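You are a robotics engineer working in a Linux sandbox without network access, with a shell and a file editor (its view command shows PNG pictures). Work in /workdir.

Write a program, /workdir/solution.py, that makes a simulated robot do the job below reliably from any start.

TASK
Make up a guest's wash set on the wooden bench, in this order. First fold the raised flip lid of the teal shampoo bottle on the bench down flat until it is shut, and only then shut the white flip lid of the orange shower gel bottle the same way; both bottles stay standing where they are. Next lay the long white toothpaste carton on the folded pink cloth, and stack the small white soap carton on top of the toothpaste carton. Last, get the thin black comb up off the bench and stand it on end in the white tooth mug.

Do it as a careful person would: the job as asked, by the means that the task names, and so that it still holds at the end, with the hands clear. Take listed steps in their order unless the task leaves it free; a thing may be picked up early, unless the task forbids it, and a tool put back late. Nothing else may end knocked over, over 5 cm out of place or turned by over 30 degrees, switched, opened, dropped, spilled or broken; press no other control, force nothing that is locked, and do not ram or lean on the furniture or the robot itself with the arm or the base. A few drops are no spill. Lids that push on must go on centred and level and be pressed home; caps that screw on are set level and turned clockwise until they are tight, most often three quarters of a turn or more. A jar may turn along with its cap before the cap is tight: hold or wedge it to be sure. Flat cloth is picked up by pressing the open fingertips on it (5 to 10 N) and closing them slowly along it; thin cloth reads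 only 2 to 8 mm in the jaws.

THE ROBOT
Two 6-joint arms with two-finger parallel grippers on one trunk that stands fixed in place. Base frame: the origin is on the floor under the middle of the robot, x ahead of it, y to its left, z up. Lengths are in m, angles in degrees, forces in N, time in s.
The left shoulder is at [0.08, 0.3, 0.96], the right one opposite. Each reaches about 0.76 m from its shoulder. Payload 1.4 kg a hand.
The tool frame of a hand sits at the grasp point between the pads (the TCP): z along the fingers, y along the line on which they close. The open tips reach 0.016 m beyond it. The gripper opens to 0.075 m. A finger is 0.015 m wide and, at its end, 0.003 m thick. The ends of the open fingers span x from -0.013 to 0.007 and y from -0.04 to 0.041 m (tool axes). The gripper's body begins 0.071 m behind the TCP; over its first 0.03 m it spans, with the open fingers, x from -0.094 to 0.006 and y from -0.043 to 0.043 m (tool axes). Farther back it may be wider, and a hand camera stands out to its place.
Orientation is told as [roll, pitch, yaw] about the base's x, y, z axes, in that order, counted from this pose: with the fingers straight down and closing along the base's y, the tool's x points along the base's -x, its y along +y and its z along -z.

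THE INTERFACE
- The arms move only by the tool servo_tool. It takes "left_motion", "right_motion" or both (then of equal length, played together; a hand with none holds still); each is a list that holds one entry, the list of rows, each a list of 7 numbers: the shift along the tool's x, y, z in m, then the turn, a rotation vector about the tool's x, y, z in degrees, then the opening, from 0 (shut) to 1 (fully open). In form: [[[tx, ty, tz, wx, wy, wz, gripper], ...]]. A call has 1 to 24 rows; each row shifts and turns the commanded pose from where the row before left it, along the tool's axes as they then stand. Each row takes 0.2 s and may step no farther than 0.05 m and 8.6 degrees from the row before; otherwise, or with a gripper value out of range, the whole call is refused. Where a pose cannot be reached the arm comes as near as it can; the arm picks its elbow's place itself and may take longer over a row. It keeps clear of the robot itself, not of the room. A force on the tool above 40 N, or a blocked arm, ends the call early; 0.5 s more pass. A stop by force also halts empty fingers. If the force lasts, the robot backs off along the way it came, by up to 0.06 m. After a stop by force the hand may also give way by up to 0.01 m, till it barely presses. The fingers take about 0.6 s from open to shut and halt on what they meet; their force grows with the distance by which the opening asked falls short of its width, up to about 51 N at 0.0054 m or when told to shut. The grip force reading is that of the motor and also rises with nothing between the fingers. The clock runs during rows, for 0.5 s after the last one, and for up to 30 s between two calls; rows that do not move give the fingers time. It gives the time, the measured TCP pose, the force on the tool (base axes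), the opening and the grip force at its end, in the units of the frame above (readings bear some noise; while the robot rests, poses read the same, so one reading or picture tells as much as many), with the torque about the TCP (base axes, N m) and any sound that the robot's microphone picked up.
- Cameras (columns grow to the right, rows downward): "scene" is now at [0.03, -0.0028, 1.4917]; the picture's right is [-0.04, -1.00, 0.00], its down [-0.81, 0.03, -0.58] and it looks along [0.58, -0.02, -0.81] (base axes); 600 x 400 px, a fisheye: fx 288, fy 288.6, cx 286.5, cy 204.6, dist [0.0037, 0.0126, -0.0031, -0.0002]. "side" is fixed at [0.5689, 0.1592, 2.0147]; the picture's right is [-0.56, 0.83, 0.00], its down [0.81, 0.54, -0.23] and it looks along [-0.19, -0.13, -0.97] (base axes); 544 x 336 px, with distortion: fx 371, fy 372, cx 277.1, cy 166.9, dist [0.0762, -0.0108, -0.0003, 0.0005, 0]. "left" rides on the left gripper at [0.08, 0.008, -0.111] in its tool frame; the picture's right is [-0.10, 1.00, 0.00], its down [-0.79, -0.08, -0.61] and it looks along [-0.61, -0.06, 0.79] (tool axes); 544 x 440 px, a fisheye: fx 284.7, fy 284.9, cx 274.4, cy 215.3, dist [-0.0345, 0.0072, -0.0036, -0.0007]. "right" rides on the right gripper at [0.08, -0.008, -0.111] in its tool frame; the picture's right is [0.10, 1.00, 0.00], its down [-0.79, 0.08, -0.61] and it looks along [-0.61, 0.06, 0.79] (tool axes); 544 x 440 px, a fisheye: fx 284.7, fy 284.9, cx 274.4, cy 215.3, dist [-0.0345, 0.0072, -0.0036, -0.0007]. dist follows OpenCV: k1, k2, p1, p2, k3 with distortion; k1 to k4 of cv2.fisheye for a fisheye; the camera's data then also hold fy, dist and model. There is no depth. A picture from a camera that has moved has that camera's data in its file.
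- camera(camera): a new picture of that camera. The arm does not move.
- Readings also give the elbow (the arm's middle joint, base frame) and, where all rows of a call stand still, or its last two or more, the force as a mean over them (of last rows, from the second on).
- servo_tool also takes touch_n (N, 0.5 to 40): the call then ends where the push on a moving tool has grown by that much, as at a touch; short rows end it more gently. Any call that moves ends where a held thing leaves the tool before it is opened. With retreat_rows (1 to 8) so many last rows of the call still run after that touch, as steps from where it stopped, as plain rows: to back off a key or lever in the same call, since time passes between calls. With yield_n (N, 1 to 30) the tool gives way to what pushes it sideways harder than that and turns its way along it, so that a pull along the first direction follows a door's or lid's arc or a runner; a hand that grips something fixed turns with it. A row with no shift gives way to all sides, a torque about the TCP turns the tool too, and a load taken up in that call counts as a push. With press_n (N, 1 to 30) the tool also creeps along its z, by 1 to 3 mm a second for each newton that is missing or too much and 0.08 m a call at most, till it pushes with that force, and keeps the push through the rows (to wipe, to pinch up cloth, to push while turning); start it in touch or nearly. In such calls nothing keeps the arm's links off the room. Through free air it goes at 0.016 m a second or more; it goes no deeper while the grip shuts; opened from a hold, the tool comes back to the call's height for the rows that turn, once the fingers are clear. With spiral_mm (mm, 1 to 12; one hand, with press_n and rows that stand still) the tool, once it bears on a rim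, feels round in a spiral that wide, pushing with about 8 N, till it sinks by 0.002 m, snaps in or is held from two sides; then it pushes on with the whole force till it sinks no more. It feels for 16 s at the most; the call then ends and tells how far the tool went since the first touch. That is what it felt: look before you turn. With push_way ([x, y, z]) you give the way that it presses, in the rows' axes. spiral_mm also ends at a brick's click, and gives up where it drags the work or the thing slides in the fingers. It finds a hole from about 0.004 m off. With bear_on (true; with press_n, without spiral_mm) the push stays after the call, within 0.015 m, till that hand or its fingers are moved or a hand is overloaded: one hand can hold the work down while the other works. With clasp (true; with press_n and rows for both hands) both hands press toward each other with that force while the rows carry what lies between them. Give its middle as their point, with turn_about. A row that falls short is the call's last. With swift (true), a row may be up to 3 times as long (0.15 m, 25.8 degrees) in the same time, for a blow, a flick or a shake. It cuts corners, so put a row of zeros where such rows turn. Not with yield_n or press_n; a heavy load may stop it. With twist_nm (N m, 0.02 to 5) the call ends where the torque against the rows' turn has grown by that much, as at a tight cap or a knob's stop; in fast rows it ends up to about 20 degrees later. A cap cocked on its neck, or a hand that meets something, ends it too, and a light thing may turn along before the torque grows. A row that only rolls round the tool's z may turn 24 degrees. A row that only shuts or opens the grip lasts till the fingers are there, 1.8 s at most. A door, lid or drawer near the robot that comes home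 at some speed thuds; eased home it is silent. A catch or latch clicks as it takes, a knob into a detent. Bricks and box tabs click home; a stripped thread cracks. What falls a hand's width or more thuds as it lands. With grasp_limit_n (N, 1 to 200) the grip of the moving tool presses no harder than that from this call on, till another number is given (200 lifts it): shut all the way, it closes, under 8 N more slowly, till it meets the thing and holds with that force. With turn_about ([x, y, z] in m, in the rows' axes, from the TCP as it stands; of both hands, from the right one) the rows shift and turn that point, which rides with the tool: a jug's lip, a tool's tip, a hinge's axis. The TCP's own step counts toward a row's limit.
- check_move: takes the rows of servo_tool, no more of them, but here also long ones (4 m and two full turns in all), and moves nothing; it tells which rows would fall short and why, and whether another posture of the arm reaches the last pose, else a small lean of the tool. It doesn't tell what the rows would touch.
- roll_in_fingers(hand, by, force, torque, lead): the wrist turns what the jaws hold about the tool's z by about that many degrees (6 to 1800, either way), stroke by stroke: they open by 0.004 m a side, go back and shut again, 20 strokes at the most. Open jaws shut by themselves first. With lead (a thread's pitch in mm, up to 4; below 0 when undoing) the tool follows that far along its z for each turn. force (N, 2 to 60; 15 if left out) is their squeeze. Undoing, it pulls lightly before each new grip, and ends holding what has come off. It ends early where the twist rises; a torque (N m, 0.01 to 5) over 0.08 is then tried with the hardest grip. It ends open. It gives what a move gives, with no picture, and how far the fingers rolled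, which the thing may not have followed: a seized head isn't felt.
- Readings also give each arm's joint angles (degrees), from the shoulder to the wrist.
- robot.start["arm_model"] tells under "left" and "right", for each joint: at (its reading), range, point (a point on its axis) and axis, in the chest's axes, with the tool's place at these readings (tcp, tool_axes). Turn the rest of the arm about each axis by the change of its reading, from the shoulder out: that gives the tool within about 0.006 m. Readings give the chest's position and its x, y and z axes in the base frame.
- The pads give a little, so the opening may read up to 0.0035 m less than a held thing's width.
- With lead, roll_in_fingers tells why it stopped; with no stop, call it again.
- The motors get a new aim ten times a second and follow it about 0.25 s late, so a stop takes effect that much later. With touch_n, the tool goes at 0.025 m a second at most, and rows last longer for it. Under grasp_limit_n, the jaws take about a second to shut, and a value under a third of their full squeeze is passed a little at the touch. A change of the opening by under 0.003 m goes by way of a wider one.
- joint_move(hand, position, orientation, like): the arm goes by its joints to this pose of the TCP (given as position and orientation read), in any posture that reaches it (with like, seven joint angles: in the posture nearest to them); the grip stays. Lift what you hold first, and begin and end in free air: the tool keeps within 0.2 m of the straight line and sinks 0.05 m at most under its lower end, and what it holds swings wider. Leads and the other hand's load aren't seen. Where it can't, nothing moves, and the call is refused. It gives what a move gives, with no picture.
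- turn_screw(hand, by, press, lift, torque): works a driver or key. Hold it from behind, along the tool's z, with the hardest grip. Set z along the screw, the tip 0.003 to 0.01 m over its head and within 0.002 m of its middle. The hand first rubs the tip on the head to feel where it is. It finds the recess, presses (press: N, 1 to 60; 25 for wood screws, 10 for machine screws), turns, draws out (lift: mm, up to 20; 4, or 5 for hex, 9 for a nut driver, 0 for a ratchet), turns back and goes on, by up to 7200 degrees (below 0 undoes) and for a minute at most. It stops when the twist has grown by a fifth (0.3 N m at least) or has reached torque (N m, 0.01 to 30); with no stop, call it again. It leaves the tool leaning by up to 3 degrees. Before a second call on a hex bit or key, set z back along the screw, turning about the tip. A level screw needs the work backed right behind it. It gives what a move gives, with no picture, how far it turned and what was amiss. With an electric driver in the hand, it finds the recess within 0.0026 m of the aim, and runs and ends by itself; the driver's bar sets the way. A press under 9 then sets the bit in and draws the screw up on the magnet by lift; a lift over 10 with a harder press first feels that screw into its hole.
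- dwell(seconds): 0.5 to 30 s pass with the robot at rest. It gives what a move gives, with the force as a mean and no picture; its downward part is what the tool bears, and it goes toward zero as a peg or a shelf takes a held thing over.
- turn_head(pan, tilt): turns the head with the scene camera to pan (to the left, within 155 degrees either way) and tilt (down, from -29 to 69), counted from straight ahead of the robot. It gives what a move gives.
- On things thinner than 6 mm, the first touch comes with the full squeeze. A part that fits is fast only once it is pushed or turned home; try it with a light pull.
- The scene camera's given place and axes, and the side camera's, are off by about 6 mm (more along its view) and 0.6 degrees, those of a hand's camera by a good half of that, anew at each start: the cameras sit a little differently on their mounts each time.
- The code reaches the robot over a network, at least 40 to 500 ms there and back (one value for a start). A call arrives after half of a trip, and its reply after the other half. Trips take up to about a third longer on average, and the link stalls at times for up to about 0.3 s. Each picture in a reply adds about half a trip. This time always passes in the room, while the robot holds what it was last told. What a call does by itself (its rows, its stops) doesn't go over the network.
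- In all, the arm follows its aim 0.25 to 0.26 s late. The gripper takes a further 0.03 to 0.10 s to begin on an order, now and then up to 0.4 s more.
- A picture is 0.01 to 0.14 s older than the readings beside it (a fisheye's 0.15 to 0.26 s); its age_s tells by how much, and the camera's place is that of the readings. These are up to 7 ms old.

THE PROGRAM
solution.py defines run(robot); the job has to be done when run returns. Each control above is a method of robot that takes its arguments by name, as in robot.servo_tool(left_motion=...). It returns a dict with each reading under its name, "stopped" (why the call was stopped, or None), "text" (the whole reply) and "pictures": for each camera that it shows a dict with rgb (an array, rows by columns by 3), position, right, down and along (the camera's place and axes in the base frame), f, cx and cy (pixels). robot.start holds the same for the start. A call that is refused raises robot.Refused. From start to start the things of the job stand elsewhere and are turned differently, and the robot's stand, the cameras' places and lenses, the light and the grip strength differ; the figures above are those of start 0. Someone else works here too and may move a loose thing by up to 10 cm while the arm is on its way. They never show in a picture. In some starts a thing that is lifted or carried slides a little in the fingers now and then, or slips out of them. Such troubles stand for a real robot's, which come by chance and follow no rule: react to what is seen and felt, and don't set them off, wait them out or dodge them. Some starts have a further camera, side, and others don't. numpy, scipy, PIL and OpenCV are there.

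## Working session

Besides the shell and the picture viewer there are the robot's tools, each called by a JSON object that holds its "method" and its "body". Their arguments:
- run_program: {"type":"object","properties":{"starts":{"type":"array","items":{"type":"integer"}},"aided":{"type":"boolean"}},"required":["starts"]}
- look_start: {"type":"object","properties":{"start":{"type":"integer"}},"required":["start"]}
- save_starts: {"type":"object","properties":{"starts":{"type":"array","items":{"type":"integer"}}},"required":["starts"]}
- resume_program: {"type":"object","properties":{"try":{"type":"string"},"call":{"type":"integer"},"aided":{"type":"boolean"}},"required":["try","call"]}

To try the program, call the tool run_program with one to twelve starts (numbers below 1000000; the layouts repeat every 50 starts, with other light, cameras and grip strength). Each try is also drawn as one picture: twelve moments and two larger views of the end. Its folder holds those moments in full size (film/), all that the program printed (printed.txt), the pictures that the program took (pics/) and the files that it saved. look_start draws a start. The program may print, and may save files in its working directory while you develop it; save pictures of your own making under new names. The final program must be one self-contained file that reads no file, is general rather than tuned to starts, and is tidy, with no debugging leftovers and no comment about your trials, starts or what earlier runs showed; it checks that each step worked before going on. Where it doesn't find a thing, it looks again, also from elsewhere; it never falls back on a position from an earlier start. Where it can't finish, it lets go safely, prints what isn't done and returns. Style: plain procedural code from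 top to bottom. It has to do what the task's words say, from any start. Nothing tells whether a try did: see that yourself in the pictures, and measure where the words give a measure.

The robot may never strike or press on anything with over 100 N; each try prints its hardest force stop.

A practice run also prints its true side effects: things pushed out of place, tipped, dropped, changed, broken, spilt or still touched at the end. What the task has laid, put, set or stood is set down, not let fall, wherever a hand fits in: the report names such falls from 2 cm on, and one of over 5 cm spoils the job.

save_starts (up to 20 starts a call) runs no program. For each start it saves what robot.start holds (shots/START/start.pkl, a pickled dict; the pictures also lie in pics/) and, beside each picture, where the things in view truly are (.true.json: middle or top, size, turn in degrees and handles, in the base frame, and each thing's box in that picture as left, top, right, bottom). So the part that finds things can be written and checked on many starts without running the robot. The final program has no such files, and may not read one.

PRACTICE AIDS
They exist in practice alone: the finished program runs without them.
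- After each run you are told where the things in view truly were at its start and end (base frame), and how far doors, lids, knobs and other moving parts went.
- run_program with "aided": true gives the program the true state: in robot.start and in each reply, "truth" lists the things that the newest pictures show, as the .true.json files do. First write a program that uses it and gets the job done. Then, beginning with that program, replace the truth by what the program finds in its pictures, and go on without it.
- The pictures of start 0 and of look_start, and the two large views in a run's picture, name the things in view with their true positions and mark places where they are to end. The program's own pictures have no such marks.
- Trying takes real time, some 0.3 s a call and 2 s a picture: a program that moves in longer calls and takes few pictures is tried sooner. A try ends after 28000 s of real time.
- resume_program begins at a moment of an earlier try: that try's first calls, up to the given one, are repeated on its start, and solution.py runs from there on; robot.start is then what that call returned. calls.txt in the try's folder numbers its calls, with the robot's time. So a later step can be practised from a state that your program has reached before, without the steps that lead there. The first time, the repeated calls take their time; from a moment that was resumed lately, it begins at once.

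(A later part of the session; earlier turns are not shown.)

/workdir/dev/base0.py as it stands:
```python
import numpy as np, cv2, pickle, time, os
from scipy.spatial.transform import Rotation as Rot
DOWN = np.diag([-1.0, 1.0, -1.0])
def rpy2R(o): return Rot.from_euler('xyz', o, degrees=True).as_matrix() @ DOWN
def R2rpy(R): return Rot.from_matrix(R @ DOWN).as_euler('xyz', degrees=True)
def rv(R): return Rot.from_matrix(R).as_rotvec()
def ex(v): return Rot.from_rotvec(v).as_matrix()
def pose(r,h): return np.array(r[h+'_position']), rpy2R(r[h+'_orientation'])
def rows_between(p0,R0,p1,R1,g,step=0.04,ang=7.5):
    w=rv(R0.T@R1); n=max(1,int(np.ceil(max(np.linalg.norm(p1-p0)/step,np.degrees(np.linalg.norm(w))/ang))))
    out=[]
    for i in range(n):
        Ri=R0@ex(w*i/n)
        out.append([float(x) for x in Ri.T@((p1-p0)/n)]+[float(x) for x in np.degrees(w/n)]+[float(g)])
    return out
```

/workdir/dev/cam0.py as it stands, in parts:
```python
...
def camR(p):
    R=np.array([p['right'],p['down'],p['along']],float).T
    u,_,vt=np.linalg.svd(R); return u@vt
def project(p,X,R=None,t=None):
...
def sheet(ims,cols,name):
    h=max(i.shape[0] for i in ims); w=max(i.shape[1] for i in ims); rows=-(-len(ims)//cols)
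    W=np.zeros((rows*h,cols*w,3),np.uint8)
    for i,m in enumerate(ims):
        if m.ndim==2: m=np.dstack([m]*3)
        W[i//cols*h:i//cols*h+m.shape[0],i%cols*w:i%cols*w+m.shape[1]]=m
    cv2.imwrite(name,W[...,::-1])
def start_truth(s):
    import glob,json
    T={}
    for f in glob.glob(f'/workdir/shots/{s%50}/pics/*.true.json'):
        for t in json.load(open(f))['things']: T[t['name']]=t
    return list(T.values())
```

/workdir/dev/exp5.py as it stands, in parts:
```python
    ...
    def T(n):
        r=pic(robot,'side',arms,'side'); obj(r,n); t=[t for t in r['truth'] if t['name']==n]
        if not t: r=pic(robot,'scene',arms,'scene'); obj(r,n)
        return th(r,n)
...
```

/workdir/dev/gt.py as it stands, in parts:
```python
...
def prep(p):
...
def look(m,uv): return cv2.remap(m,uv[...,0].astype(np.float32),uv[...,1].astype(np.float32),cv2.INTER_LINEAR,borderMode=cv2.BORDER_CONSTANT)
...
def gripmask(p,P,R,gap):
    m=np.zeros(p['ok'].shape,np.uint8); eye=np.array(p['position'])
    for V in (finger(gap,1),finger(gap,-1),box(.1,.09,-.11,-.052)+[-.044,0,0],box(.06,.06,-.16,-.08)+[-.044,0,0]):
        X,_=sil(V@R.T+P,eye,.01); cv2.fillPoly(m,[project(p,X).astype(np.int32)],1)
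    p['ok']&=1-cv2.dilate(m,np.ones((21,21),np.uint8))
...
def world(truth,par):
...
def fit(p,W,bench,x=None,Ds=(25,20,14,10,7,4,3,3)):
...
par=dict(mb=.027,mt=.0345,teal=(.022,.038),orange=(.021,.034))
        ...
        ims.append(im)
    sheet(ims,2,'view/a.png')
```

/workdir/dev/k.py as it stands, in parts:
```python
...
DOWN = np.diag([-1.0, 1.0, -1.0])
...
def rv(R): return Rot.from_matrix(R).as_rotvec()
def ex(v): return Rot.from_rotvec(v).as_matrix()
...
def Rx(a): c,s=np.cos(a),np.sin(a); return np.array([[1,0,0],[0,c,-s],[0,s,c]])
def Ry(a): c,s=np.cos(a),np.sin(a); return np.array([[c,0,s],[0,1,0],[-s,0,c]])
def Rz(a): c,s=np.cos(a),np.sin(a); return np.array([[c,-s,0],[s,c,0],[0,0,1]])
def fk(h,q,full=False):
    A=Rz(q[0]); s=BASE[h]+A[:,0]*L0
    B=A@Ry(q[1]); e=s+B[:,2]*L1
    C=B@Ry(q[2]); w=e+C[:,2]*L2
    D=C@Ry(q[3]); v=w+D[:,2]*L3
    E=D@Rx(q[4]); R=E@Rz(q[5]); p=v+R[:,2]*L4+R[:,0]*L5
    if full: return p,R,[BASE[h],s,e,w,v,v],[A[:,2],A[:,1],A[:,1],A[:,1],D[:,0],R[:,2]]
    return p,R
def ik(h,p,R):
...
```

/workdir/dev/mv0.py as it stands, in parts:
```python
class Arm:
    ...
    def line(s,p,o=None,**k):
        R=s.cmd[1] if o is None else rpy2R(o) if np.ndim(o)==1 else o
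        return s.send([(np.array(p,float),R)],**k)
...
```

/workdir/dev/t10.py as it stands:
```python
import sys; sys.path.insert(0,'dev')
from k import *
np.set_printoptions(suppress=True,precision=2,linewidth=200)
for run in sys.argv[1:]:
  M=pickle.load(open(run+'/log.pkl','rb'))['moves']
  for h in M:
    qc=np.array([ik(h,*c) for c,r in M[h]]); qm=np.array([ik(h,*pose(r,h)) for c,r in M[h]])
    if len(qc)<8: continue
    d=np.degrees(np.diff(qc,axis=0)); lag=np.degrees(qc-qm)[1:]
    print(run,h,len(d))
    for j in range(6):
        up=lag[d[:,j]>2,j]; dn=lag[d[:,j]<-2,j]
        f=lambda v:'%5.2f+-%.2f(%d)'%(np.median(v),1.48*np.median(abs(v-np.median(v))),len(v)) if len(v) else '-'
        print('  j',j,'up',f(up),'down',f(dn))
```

{"method": "run_program", "body": {"starts": [0], "aided": true}}

```text
start 0: the program crashed; ended at 21 s after 17 calls; force stops 0; side effects: toothpaste box is still touched; picture: runs/007_start0/film.png
truly, at the start (base frame, m): shampoo bottle flip lid middle [0.478, -0.1, 1.064], turned to 110.0 degrees (shut 0.0, open 150.0); shower gel bottle flip lid middle [0.48, 0.02, 1.044], turned to 110.0 degrees (shut 0.0, open 150.0); toothpaste box middle [0.464, 0.471, 0.869], turned 40.0 degrees; folded cleaning cloth middle [0.575, 0.254, 0.86], turned 33.0 degrees; soap box middle [0.415, 0.2, 0.867], turned 90.0 degrees; comb middle [0.409, -0.104, 0.852], turned -87.0 degrees; tooth mug middle [0.512, -0.249, 0.9], turned 41.0 degrees; shampoo bottle middle [0.51, -0.1, 0.947], turned 90.0 degrees; shower gel bottle middle [0.51, 0.02, 0.938], turned 90.0 degrees; cleaning cupboard drawer middle [0.681, 0.49, 0.729], slid to 0.0 (shut 0.0, open 0.575); soap bottle middle [0.72, 0.08, 0.906],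 turned -90.0 degrees; sponge middle [0.72, -0.34, 0.866]; soap refill bottle middle [0.81, 0.36, 0.951], turned -100.0 degrees; soap pump head middle [0.71, -0.11, 0.864], slid to -0.0 (shut 0.0, open 0.012); bottle cap middle [0.81, 0.36, 1.048], turned -100.0 degrees
truly, at the end (base frame, m): shampoo bottle flip lid middle [0.478, -0.1, 1.064], turned to 110.0 degrees (shut 0.0, open 150.0); shower gel bottle flip lid middle [0.48, 0.02, 1.044], turned to 110.0 degrees (shut 0.0, open 150.0); toothpaste box middle [0.461, 0.465, 0.902], turned 41.0 degrees; folded cleaning cloth middle [0.575, 0.254, 0.86], turned 33.0 degrees; soap box middle [0.415, 0.2, 0.867], turned 90.0 degrees; comb middle [0.409, -0.104, 0.852], turned -87.0 degrees; tooth mug middle [0.512, -0.249, 0.9], turned 41.0 degrees; cleaning cupboard drawer middle [0.681, 0.49, 0.729], slid to 0.0 (shut 0.0, open 0.575); soap refill bottle middle [0.81, 0.36, 0.951], turned -100.0 degrees; face cloth middle [0.783, 0.607, 0.853], its own corners [[0.916, 0.48, 0.854], [0.911, 0.73, 0.853], [0.659, 0.728, 0.854], [0.664, 0.479, 0.853]], 100% lying open; bottle cap middle [0.81, 0.36, 1.048], turned -100.0 degrees; shower gel bottle middle [0.51, 0.02, 0.938], turned 90.0 degrees
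truly, parts that move: shampoo bottle flip lid turns from 0 (shut) to 150 (open) degrees: 110 at the start, 110 to 110 on the way, 110 at the end; shower gel bottle flip lid turns from 0 (shut) to 150 (open) degrees: 110 at the start, 110 to 110 on the way, 110 at the end; cleaning cupboard drawer slides from 0 (shut) to 575 (open) mm: 0 at the start, 0 to 0 on the way, 0 at the end; soap pump head slides from 0 (shut) to 12 (open) mm: -0 at the start, -0 to -0 on the way, -0 at the end
Traceback (most recent call last):
  File "solution.py", line 121, in run
    place('toothpaste box',[.55,.47,.869],20,.03,-65,(.005,0,-.004))
    ~~~~~^^^^^^^^^^^^^^^^^^^^^^^^^^^^^^^^^^^^^^^^^^^^^^^^^^^^^^^^^^^
  File "solution.py", line 115, in place
    a.line(*tocmd('left',P+[0,0,.04],R)); state(a,'over'); pic(robot,'left',arms,'held'); T(n)
            ~~~~~^^^^^^^^^^^^^^^^^^^^^^
  File "solution.py", line 80, in tocmd
    q=ik(h,np.array(p,float),R); assert margin(q)>.03,(p,q); return fk(h,q-OFF[h])
                                        ^^^^^^^^^^^^^
AssertionError: (array([0.53732145, 0.49718923, 0.912     ]), None)
```

```bash
cd /workdir; cat runs/007_start0/out.txt; cat > dev/t11.py <<'EOF'
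import sys; sys.path.insert(0,'dev')
from k import *
def tilt(t,yaw=0,roll=0): return Rz(np.radians(yaw))@Ry(np.radians(-t))@Rx(np.radians(roll))@DOWN
np.set_printoptions(suppress=True,precision=0)
def f(C,tl,off,y):
    q=ik('left',np.array(C)-Rz(np.radians(y))[:,0]*off,tilt(tl,y)); print(C,tl,y,None if q is None else np.degrees(q))
for z in(.87,.92): f([.50,.46,z],20,.03,-55); f([.49,.46,z],20,.03,-55); f([.49,.46,z],45,0,35); f([.43,.42,z],45,0,65);f([.43,.42,z],30,.05,-25);f([.575,.254,z+.04],30,.05,-10);f([.415,.2,z],30,0,-90);f([.575,.254,z+.06],30,0,-10); f([.575,.254,z+.06],40,0,-10); f([.415,.2,z],40,0,-90)
EOF
python dev/t11.py
sed -i 's/qc=np.array(\[ik(h,\*c) for c,r in M\[h\]\]); qm=np.array(\[ik(h,\*pose(r,h)) for c,r in M\[h\]\])/E=[(ik(h,*c),ik(h,*pose(r,h))) for c,r in M[h]]; E=[e for e in E if e[0] is not None and e[1] is not None]; qc=np.array([e[0] for e in E]); qm=np.array([e[1] for e in E])/' dev/t10.py; python dev/t10.py runs/004_start0 runs/005_start0 runs/006_start0
```

```text
    toothpaste box {'centre': [0.464, 0.471, 0.869], 'yaw': 40.0, 'tilt': 0, 'foot_top_z': [0.85, 0.888]}
    toothpaste box {'centre': [0.464, 0.471, 0.869], 'yaw': 40.0, 'tilt': 0, 'foot_top_z': [0.85, 0.888]}
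at tip [448.4 454.2 863.4] rpy [ -0.4 -20.7  40.1] lag [ 2.9 -1.   6.5] F [1.1, -1.0, 2.3] gap 0.0749 0.1 None None
shut tip [446.5 455.3 858.9] rpy [ -0.1 -20.4  40.1] lag [ 1.2 -0.   2. ] F [0.0, -1.1, 1.0] gap 0.0416 18.2 None None
    toothpaste box {'centre': [0.468, 0.467, 0.869], 'yaw': 41.0, 'tilt': 0, 'foot_top_z': [0.85, 0.888]}
lift tip [440.  452.7 893.8] rpy [  0.8 -18.   39.8] lag [ -4.5  -2.4 -13.1] F [0.2, -0.1, -3.5] gap 0.0416 18.5 None None
    toothpaste box {'centre': [0.461, 0.465, 0.902], 'yaw': 41.0, 'tilt': 3, 'foot_top_z': [0.879, 0.925]}
[0.5, 0.46, 0.87] 20 -55 [26. 44. 54. 79. 20. 80.]
[0.49, 0.46, 0.87] 20 -55 [26. 42. 57. 77. 20. 80.]
[0.49, 0.46, 0.87] 45 35 [ 17.  20. 102.  14. -13. -13.]
[0.43, 0.42, 0.87] 45 65 [  7.  14. 107.  31. -37. -48.]
[0.43, 0.42, 0.87] 30 -25 [ 29.  12. 104.  45.  24.  50.]
[0.575, 0.254, 0.91] 30 -10 [-4. 27. 76. 48.  3.  5.]
[0.415, 0.2, 0.87] 30 -90 [-9. 22. 90. 63. 30. 80.]
[0.575, 0.254, 0.9299999999999999] 30 -10 [-5. 38. 54. 58.  3.  5.]
[0.575, 0.254, 0.9299999999999999] 40 -10 [-4. 29. 72. 39.  4.  4.]
[0.415, 0.2, 0.87] 40 -90 [-4. 23. 92. 62. 40. 84.]
[0.5, 0.46, 0.92] 20 -55 [26. 44. 43. 90. 20. 80.]
[0.49, 0.46, 0.92] 20 -55 [26. 41. 48. 88. 20. 80.]
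[0.49, 0.46, 0.92] 45 35 [ 17.  15.  96.  25. -13. -13.]
[0.43, 0.42, 0.92] 45 65 [  7.  10. 100.  42. -37. -48.]
[0.43, 0.42, 0.92] 30 -25 [29.  8. 96. 57. 24. 50.]
[0.575, 0.254, 0.9600000000000001] 30 -10 [-4. 25. 66. 58.  3.  5.]
[0.415, 0.2, 0.92] 30 -90 [-9. 19. 83. 74. 30. 80.]
[0.575, 0.254, 0.98] 30 -10 [-5. 39. 40. 71.  3.  5.]
[0.575, 0.254, 0.98] 40 -10 [-4. 28. 62. 50.  4.  4.]
[0.415, 0.2, 0.92] 40 -90 [-4. 19. 85. 73. 40. 84.]
runs/004_start0 left 37
  j 0 up  0.12+-0.25(12) down  0.05+-0.23(12)
  j 1 up  1.45+-0.67(13) down  0.12+-0.50(13)
  j 2 up -0.37+-0.79(15) down -2.37+-0.90(15)
  j 3 up  1.05+-0.73(12) down -0.27+-0.54(16)
  j 4 up  0.49+-0.09(9) down -0.32+-0.26(13)
  j 5 up  0.29+-0.39(13) down -0.29+-0.35(8)
runs/004_start0 right 36
  j 0 up  0.11+-0.27(8) down -0.29+-0.25(7)
  j 1 up  0.29+-0.22(5) down -0.38+-0.26(8)
  j 2 up  0.20+-0.20(6) down -0.40+-0.61(7)
  j 3 up  0.31+-0.31(6) down -0.26+-0.33(6)
  j 4 up  0.34+-0.24(7) down -0.45+-0.14(6)
  j 5 up  0.34+-0.23(8) down -0.45+-0.22(7)
runs/005_start0 right 26
  j 0 up  0.02+-0.30(5) down -0.16+-0.38(5)
  j 1 up  0.27+-0.37(5) down -0.59+-0.35(4)
  j 2 up  0.78+-0.14(5) down -0.50+-0.25(10)
  j 3 up  0.37+-0.46(5) down -0.50+-0.41(5)
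  j 4 up  0.50+-0.15(4) down -0.38+-0.00(1)
  j 5 up  0.20+-0.24(4) down -0.58+-0.00(1)
runs/006_start0 right 46
  j 0 up  0.26+-0.25(4) down -0.07+-0.31(5)
  j 1 up  0.17+-0.29(11) down -0.80+-0.54(12)
  j 2 up  0.52+-0.17(13) down -0.34+-0.37(13)
  j 3 up  0.22+-0.44(12) down -0.47+-0.57(15)
  j 4 up  0.54+-0.42(2) down -0.36+-0.11(3)
  j 5 up  0.54+-0.09(3) down -0.27+-0.24(4)
```

```bash
cd /workdir; sed -i "s/\[.55,.47,.869\],20,.03,-65/[.495,.46,.869],20,.03,-55/" dev/exp5.py; cat dev/base0.py dev/kin0.py dev/mv0.py dev/exp_head.py dev/exp5.py > solution.py
```

```text
(no output)
```

{"method": "run_program", "body": {"starts": [0], "aided": true}}

```text
start 0: the program crashed; ended at 31 s after 28 calls; force stops 0; side effects: none; picture: runs/008_start0/film.png
truly, at the start (base frame, m): shampoo bottle flip lid middle [0.478, -0.1, 1.064], turned to 110.0 degrees (shut 0.0, open 150.0); shower gel bottle flip lid middle [0.48, 0.02, 1.044], turned to 110.0 degrees (shut 0.0, open 150.0); toothpaste box middle [0.464, 0.471, 0.869], turned 40.0 degrees; folded cleaning cloth middle [0.575, 0.254, 0.86], turned 33.0 degrees; soap box middle [0.415, 0.2, 0.867], turned 90.0 degrees; comb middle [0.409, -0.104, 0.852], turned -87.0 degrees; tooth mug middle [0.512, -0.249, 0.9], turned 41.0 degrees; shampoo bottle middle [0.51, -0.1, 0.947], turned 90.0 degrees; shower gel bottle middle [0.51, 0.02, 0.938], turned 90.0 degrees; cleaning cupboard drawer middle [0.681, 0.49, 0.729], slid to 0.0 (shut 0.0, open 0.575); soap bottle middle [0.72, 0.08, 0.906], turned -90.0 degrees; sponge middle [0.72, -0.34, 0.866]; soap refill bottle middle [0.81, 0.36, 0.951], turned -100.0 degrees; soap pump head middle [0.71, -0.11, 0.864], slid to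 -0.0 (shut 0.0, open 0.012); bottle cap middle [0.81, 0.36, 1.048], turned -100.0 degrees
truly, at the end (base frame, m): shampoo bottle flip lid middle [0.478, -0.1, 1.064], turned to 110.0 degrees (shut 0.0, open 150.0); shower gel bottle flip lid middle [0.48, 0.02, 1.044], turned to 110.0 degrees (shut 0.0, open 150.0); toothpaste box middle [0.498, 0.456, 0.869], turned -54.0 degrees; folded cleaning cloth middle [0.575, 0.254, 0.86], turned 33.0 degrees; soap box middle [0.415, 0.2, 0.867], turned 90.0 degrees; comb middle [0.409, -0.104, 0.852], turned -87.0 degrees; tooth mug middle [0.512, -0.249, 0.9], turned 41.0 degrees; cleaning cupboard drawer middle [0.681, 0.49, 0.729], slid to 0.0 (shut 0.0, open 0.575); face cloth middle [0.783, 0.607, 0.853], its own corners [[0.916, 0.48, 0.854], [0.911, 0.73, 0.853], [0.659, 0.728, 0.854], [0.664, 0.479, 0.853]], 100% lying open; soap refill bottle middle [0.81, 0.36, 0.951], turned -100.0 degrees; bottle cap middle [0.81, 0.36, 1.048], turned -100.0 degrees
truly, parts that move: shampoo bottle flip lid turns from 0 (shut) to 150 (open) degrees: 110 at the start, 110 to 110 on the way, 110 at the end; shower gel bottle flip lid turns from 0 (shut) to 150 (open) degrees: 110 at the start, 110 to 110 on the way, 110 at the end; cleaning cupboard drawer slides from 0 (shut) to 575 (open) mm: 0 at the start, 0 to 0 on the way, 0 at the end; soap pump head slides from 0 (shut) to 12 (open) mm: -0 at the start, -0 to -0 on the way, -0 at the end
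Traceback (most recent call last):
  File "solution.py", line 121, in run
    place('toothpaste box',[.495,.46,.869],20,.03,-55,(.005,0,-.004))
    ~~~~~^^^^^^^^^^^^^^^^^^^^^^^^^^^^^^^^^^^^^^^^^^^^^^^^^^^^^^^^^^^^
  File "solution.py", line 119, in place
    a.line(*tocmd('left',P+[0,0,.05]-R[:,2]*.06,R)); pic(robot,'left',arms,'hand'); T(n)
            ~~~~~^^^^^^^^^^^^^^^^^^^^^^^^^^^^^^^^^
  File "solution.py", line 80, in tocmd
    q=ik(h,np.array(p,float),R); assert margin(q)>.03,(p,q); return fk(h,q-OFF[h])
                                        ^^^^^^^^^^^^^
AssertionError: (array([0.46602223, 0.50138455, 0.97838156]), array([0.49485791, 0.79472763, 0.4576795 , 1.84708185, 0.34662058,
       1.44741699]))
```

```bash
cd /workdir; sed "s/'centre': //; s/'foot_top_z'//; s/None None//; s/toothpaste box/TP/" runs/008_start0/out.txt
```

```text
    TP {[0.464, 0.471, 0.869], 'yaw': 40.0, 'tilt': 0, : [0.85, 0.888]}
    TP {[0.464, 0.471, 0.869], 'yaw': 40.0, 'tilt': 0, : [0.85, 0.888]}
at tip [448.7 454.1 862.4] rpy [ -0.5 -20.4  40.3] lag [ 3.3 -1.1  5.5] F [0.4, -0.6, 1.4] gap 0.0749 0.1 
shut tip [446.8 454.4 860.1] rpy [ -0.  -20.4  40.3] lag [ 1.5 -0.9  3.2] F [2.3, 0.9, 2.4] gap 0.0416 18.1 
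    TP {[0.468, 0.467, 0.869], 'yaw': 42.0, 'tilt': 0, : [0.85, 0.888]}
lift tip [439.6 451.7 893.3] rpy [  0.7 -18.3  40. ] lag [ -4.9  -3.4 -13.6] F [-1.1, -1.2, -5.6] gap 0.0416 18.0 
    TP {[0.46, 0.465, 0.9], 'yaw': 41.0, 'tilt': 3, : [0.877, 0.923]}
over tip [477.5 478.8 894.3] rpy [ -0.5 -19.3 -54.7] lag [-3.2 -1.4 -2.7] F [-8.0, -4.7, -3.7] gap 0.0416 17.9 
    TP {[0.495, 0.453, 0.904], 'yaw': -54.0, 'tilt': 0, : [0.885, 0.924]}
z0.005 tip [479.3 481.7 864.1] rpy [ -0.2 -19.3 -54.7] lag [-1.5  1.4  2.1] F [4.8, 1.8, 1.3] gap 0.0416 18.7 
    TP {[0.496, 0.455, 0.872], 'yaw': -54.0, 'tilt': 0, : [0.853, 0.892]}
z0.000 tip [479.6 482.  859.2] rpy [ -0.1 -19.3 -54.8] lag [-1.3  1.7  2.2] F [-1.0, -1.4, -0.3] gap 0.0416 18.0 
    TP {[0.497, 0.456, 0.869], 'yaw': -54.0, 'tilt': 0, : [0.85, 0.888]}
z-0.004 tip [480.  482.1 858.7] rpy [ -0.1 -19.3 -54.8] lag [-0.9  1.8  5.7] F [2.3, 1.8, 3.5] gap 0.0416 18.2 
    TP {[0.498, 0.456, 0.869], 'yaw': -54.0, 'tilt': 0, : [0.85, 0.888]}
open tip [480.8 482.4 856.5] rpy [  0.2 -19.4 -54.8] lag [-0.1  2.1  3.5] F [0.1, 0.7, 0.9] gap 0.0746 0.1 
    TP {[0.498, 0.456, 0.869], 'yaw': -54.0, 'tilt': 0, : [0.85, 0.888]}
```

```bash
cd /workdir; sed -i "s/P+\[0,0,.05\]-R\[:,2\]\*.06,R/P+[-.01,0,.02]-R[:,2]*.04,R/" dev/exp5.py; cat dev/base0.py dev/kin0.py dev/mv0.py dev/exp_head.py dev/exp5.py > solution.py
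```

```text
(no output)
```

{"method": "run_program", "body": {"starts": [0], "aided": true}}

```text
start 0: the program crashed; ended at 47 s after 47 calls; force stops 0; side effects: none; picture: runs/009_start0/film.png
truly, at the start (base frame, m): shampoo bottle flip lid middle [0.478, -0.1, 1.064], turned to 110.0 degrees (shut 0.0, open 150.0); shower gel bottle flip lid middle [0.48, 0.02, 1.044], turned to 110.0 degrees (shut 0.0, open 150.0); toothpaste box middle [0.464, 0.471, 0.869], turned 40.0 degrees; folded cleaning cloth middle [0.575, 0.254, 0.86], turned 33.0 degrees; soap box middle [0.415, 0.2, 0.867], turned 90.0 degrees; comb middle [0.409, -0.104, 0.852], turned -87.0 degrees; tooth mug middle [0.512, -0.249, 0.9], turned 41.0 degrees; shampoo bottle middle [0.51, -0.1, 0.947], turned 90.0 degrees; shower gel bottle middle [0.51, 0.02, 0.938], turned 90.0 degrees; cleaning cupboard drawer middle [0.681, 0.49, 0.729], slid to 0.0 (shut 0.0, open 0.575); soap bottle middle [0.72, 0.08, 0.906], turned -90.0 degrees; sponge middle [0.72, -0.34, 0.866]; soap refill bottle middle [0.81, 0.36, 0.951], turned -100.0 degrees; soap pump head middle [0.71, -0.11, 0.864], slid to -0.0 (shut 0.0, open 0.012); bottle cap middle [0.81, 0.36, 1.048], turned -100.0 degrees
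truly, at the end (base frame, m): shampoo bottle flip lid middle [0.478, -0.1, 1.064], turned to 110.0 degrees (shut 0.0, open 150.0); shower gel bottle flip lid middle [0.48, 0.02, 1.044], turned to 110.0 degrees (shut 0.0, open 150.0); toothpaste box middle [0.496, 0.456, 0.869], turned -54.0 degrees; folded cleaning cloth middle [0.575, 0.254, 0.86], turned 33.0 degrees; soap box middle [0.415, 0.2, 0.867], turned 90.0 degrees; comb middle [0.409, -0.104, 0.852], turned -87.0 degrees; tooth mug middle [0.512, -0.249, 0.9], turned 41.0 degrees; cleaning cupboard drawer middle [0.681, 0.49, 0.729], slid to 0.0 (shut 0.0, open 0.575); soap refill bottle middle [0.81, 0.36, 0.951], turned -100.0 degrees; bottle cap middle [0.81, 0.36, 1.048], turned -100.0 degrees; shower gel bottle middle [0.51, 0.02, 0.938], turned 90.0 degrees; face cloth middle [0.783, 0.607, 0.853], its own corners [[0.916, 0.48, 0.854], [0.911, 0.73, 0.853], [0.659, 0.728, 0.854], [0.664, 0.479, 0.853]], 100% lying open; soap bottle middle [0.72, 0.08, 0.906], turned -90.0 degrees
truly, parts that move: shampoo bottle flip lid turns from 0 (shut) to 150 (open) degrees: 110 at the start, 110 to 110 on the way, 110 at the end; shower gel bottle flip lid turns from 0 (shut) to 150 (open) degrees: 110 at the start, 110 to 110 on the way, 110 at the end; cleaning cupboard drawer slides from 0 (shut) to 575 (open) mm: 0 at the start, 0 to 0 on the way, 0 at the end; soap pump head slides from 0 (shut) to 12 (open) mm: -0 at the start, -0 to -0 on the way, -0 at the end
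Traceback (most recent call last):
  File "solution.py", line 130, in run
    pick('toothpaste box',30,.05,-30,20)
    ~~~~^^^^^^^^^^^^^^^^^^^^^^^^^^^^^^^^
  File "solution.py", line 108, in pick
    a.g=1; a.go(*tocmd('left',np.array(t['centre'])-ax*off+[0,0,.05]-R[:,2]*.07,R)); pic(robot,'left',arms,'hand')
                 ~~~~~^^^^^^^^^^^^^^^^^^^^^^^^^^^^^^^^^^^^^^^^^^^^^^^^^^^^^^^^^^^^
  File "solution.py", line 80, in tocmd
    q=ik(h,np.array(p,float),R); assert margin(q)>.03,(p,q); return fk(h,q-OFF[h])
                                        ^^^^^^^^^^^^^
AssertionError: (array([0.44603825, 0.52476644, 0.97962178]), array([0.62882967, 0.75825126, 0.5388254 , 1.8448111 , 0.5235987 ,
       1.57138654]))
```

```bash
cd /workdir; sed "s/'centre': //; s/'foot_top_z'//; s/None None//; s/toothpaste box/TP/" runs/009_start0/out.txt | tail -n +18
```

```text
    TP {[0.497, 0.456, 0.869], 'yaw': -54.0, 'tilt': 0, : [0.85, 0.888]}
    TP {[0.497, 0.456, 0.869], 'yaw': -54.0, 'tilt': 0, : [0.85, 0.888]}
touch tip [503.  458.6 893.2] rpy [ -0.6 -45.5  36.2] lag [ 1.7 -0.3  5.2] F [-1.3, -0.1, 3.3] gap 0.0749 0.0 
press tip [507.  460.3 889. ] rpy [ -0.9 -46.9  36.6] lag [ 5.4  1.3 12.9] F [-0.5, 0.4, 5.2] gap 0.0749 0.2 
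    TP {[0.498, 0.457, 0.869], 'yaw': -55.0, 'tilt': 0, : [0.85, 0.888]}
drag tip [493.1 450.  889.3] rpy [ -0.7 -48.2  36.6] lag [11.4  5.5 13.1] F [5.2, 2.1, 2.6] gap 0.0749 0.1 
    TP {[0.497, 0.456, 0.869], 'yaw': -54.0, 'tilt': 0, : [0.85, 0.888]}
drag tip [465.4 431.6 878.7] rpy [ -0.  -45.9  36. ] lag [4.6 1.9 2.7] F [3.5, 1.1, 0.0] gap 0.0749 0.1 
    TP {[0.496, 0.456, 0.869], 'yaw': -54.0, 'tilt': 0, : [0.85, 0.888]}
drag tip [449.7 419.8 879.3] rpy [ -0.3 -45.1  51.3] lag [ 1.1 -0.9  3.3] F [-4.2, 0.3, -1.8] gap 0.0749 0.1 
    TP {[0.496, 0.456, 0.869], 'yaw': -54.0, 'tilt': 0, : [0.85, 0.888]}
drag tip [441.5 414.8 877.9] rpy [ -0.4 -44.9  66.1] lag [1. 0. 2.] F [0.7, 0.7, 0.1] gap 0.0749 0.1 
    TP {[0.496, 0.456, 0.869], 'yaw': -54.0, 'tilt': 0, : [0.85, 0.888]}
    TP {[0.496, 0.456, 0.869], 'yaw': -54.0, 'tilt': 0, : [0.85, 0.888]}
    TP {[0.496, 0.456, 0.869], 'yaw': -54.0, 'tilt': 0, : [0.85, 0.888]}
```

```bash
cd /workdir
cat > dev/t12.py <<'EOF'
import sys; sys.path.insert(0,'dev')
from gt import *
par['mb']=.0285; par['mt']=.035
W,b=world(start_truth(0),par); bench=[b[0]-.13,b[1]+.1-.765,b[1]+.1+.765,.03]
L=[e for r in('004','005') for e in pickle.load(open(f'runs/{r}_start0/log.pkl','rb'))['pics'] if e['tag']=='hand']
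OFF={'right':np.radians([-0.53,1.07,-1.21,1.3,-0.33,-0.32]),'left':np.radians([-0.72,0.73,-0.02,0.29,-1.8,1.03])}
out=[]
for i,e in enumerate(L):
    p=e['pic']; prep(p); (P,R),cmd,gap=e['arms'][e['cam']]; gripmask(p,P,R,gap); h=e['cam']
    P2,R2=fk(h,ik(h,P,R)+OFF[h]); t0=np.array(p['position']); x=np.r_[R2@R.T@(t0-P)+P2-t0,rv(R2@R.T)]
    if i<28: x,O,sd=fit(p,W,bench,x,(8,5,3,3))
    t=t0+x[:3]; Rc=ex(x[3:])@camR(p); p['T']=(Rc,t); out.append(p)
    for c in([.51,-.1,.98],[.51,.02,.96]):
        d=np.array(c)-t; uv=project(p,c,Rc,t)
        if 0<uv[0]<544 and 0<uv[1]<440 and np.linalg.norm(d)<.36: print(i,c[1],'az %.0f el %.0f d %.2f'%(np.degrees(np.arctan2(d[1],d[0])),np.degrees(np.arcsin(-d[2]/np.linalg.norm(d))),np.linalg.norm(d)),uv.round(0))
pickle.dump([{k:v for k,v in p.items() if k not in('maps','f32','ok')} for p in out],open('dev/cal0.pkl','wb'))
EOF
python dev/t12.py; cat start0/pics/000_left.json
```

```text
5 0.02 az -30 el 17 d 0.33 [307. 320.]
6 0.02 az -65 el 11 d 0.27 [ 45. 239.]
8 0.02 az -67 el 24 d 0.36 [101. 337.]
9 -0.1 az -79 el 16 d 0.20 [182. 118.]
11 0.02 az -31 el 7 d 0.34 [ 19. 216.]
12 -0.1 az -32 el 11 d 0.34 [ 88. 416.]
12 0.02 az -11 el 16 d 0.30 [185. 385.]
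13 0.02 az -27 el 8 d 0.33 [103. 303.]
14 -0.1 az 40 el 21 d 0.30 [181. 261.]
15 -0.1 az 36 el 19 d 0.30 [151. 277.]
16 -0.1 az 35 el 29 d 0.30 [396. 273.]
17 -0.1 az 25 el 34 d 0.30 [454. 134.]
18 -0.1 az 12 el 31 d 0.28 [288. 305.]
18 0.02 az 36 el 29 d 0.33 [391. 292.]
20 -0.1 az 27 el 22 d 0.30 [311. 362.]
21 -0.1 az 33 el 22 d 0.32 [279. 318.]
22 -0.1 az 19 el 21 d 0.30 [336. 232.]
23 -0.1 az 27 el 18 d 0.31 [327. 323.]
24 -0.1 az 18 el 16 d 0.29 [309. 403.]
24 0.02 az 38 el 17 d 0.35 [410. 404.]
26 -0.1 az 11 el 15 d 0.32 [241. 343.]
27 -0.1 az 22 el 16 d 0.31 [186. 313.]
28 -0.1 az 2 el 25 d 0.26 [284.  35.]
28 0.02 az 29 el 26 d 0.29 [410.  44.]
29 -0.1 az 1 el 21 d 0.22 [278.  49.]
29 0.02 az 31 el 22 d 0.26 [420.  56.]
30 -0.1 az 2 el 25 d 0.15 [285.  28.]
30 0.02 az 42 el 25 d 0.21 [472.  49.]
31 -0.1 az 2 el 26 d 0.25 [284.  25.]
31 0.02 az 30 el 27 d 0.29 [414.  35.]
32 -0.1 az -26 el 20 d 0.27 [145.  47.]
32 0.02 az 2 el 26 d 0.25 [284.  27.]
33 -0.1 az -28 el 15 d 0.25 [131.  70.]
33 0.02 az 2 el 22 d 0.23 [283.  45.]
34 -0.1 az -39 el 13 d 0.18 [76. 76.]
34 0.02 az 3 el 24 d 0.15 [287.  32.]
35 -0.1 az -28 el 19 d 0.27 [135.  49.]
35 0.02 az 1 el 26 d 0.25 [275.  27.]
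{"position": [0.3172, 0.3083, 0.9951], "right": [0.1066, 0.9942, 0.0077], "down": [0.7834, -0.0887, 0.6152], "along": [0.6123, -0.0595, -0.7884], "f": 284.7, "cx": 274.4, "cy": 215.3, "fy": 284.9, "dist": [-0.0345, 0.0072, -0.0036, -0.0007], "model": "fisheye", "age_s": 0.243}
```

```bash
cd /workdir; cat > dev/t13.py <<'EOF'
import sys; sys.path.insert(0,'dev')
from gt import *
P=pickle.load(open('dev/cal0.pkl','rb'))
ims=[]
for i,c in [(26,-.1),(22,-.1),(9,-.1),(14,-.1),(12,.02),(13,.02),(6,.02),(18,.02)]:
    p=P[i]; Rc,t=p['T']; C=np.array([.51,c,.85]); d=C-t; d[2]=0; d/=np.linalg.norm(d); a=np.array([d[1],-d[0],0])
    u,z=np.meshgrid(np.arange(-.05,.05,.0005),np.arange(.25,-.01,-.0005))
    im=look(p['rgb'],project(p,C+u[...,None]*a+z[...,None]*[0,0,1],Rc,t)); im=(np.clip(im/255.,0,1)**.7*255).astype(np.uint8)
    for k in range(0,25,2):
        y=int((.25-k/100)/.0005); cv2.line(im,(0,y),(8,y),(255,255,0)); cv2.putText(im,str(k),(8,y+3),0,.3,(255,255,0))
        for x in range(20,200,20): im[y,x]=(255,255,0)
    cv2.putText(im,'%.0f'%np.degrees(np.arctan2(d[1],d[0])),(150,12),0,.4,(255,255,0))
    ims.append(im)
sheet(ims,8,'view/a.png')
EOF
python dev/t13.py && echo ok
```

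```text
ok
```

View /workdir/view/a.png

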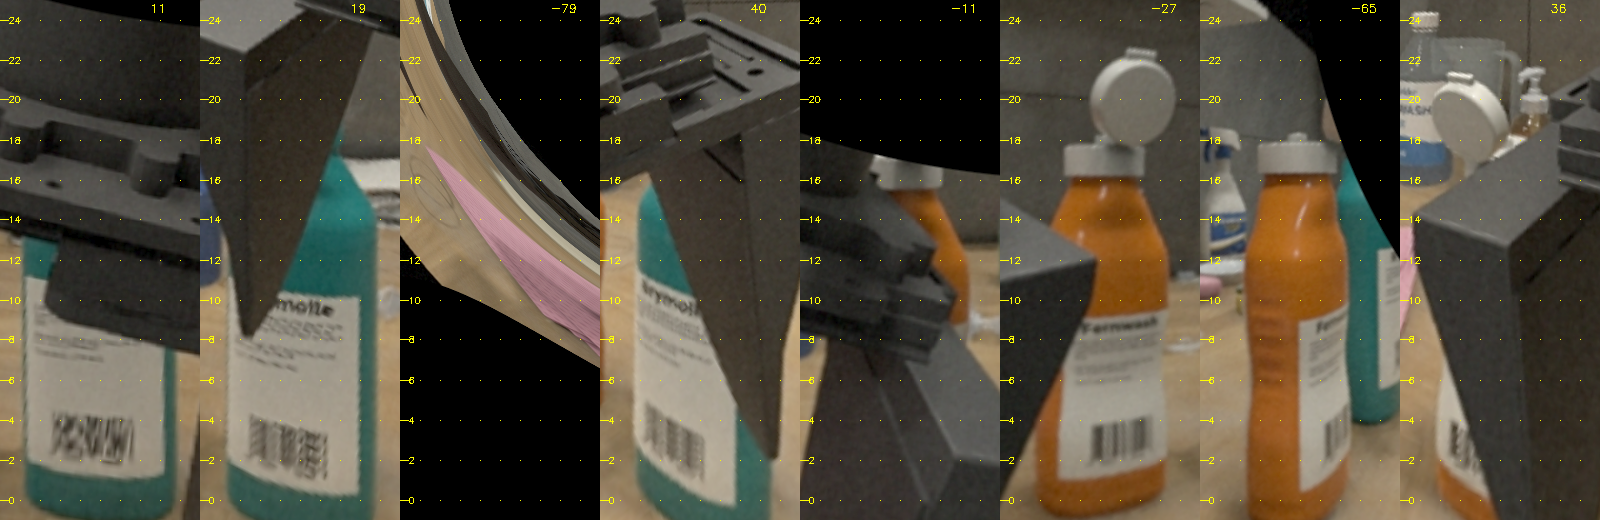

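```bash
cd /workdir; cat > dev/t14.py <<'EOF'
import sys; sys.path.insert(0,'dev')
from gt import *
import glob
P=pickle.load(open('dev/cal0.pkl','rb'))
f=sorted(glob.glob('runs/009_start0/pics/*left.png')); print(f)
ims=[P[i]['rgb'] for i in(28,31,35)]+[cv2.imread(x)[...,::-1] for x in (f[1],f[3],f[4])]
sheet(ims,3,'view/a.png')
EOF
python dev/t14.py && echo ok
```

```text
['runs/009_start0/pics/000_left.png', 'runs/009_start0/pics/009_left.png', 'runs/009_start0/pics/013_left.png', 'runs/009_start0/pics/019_left.png', 'runs/009_start0/pics/022_left.png', 'runs/009_start0/pics/035_left.png']
ok
```

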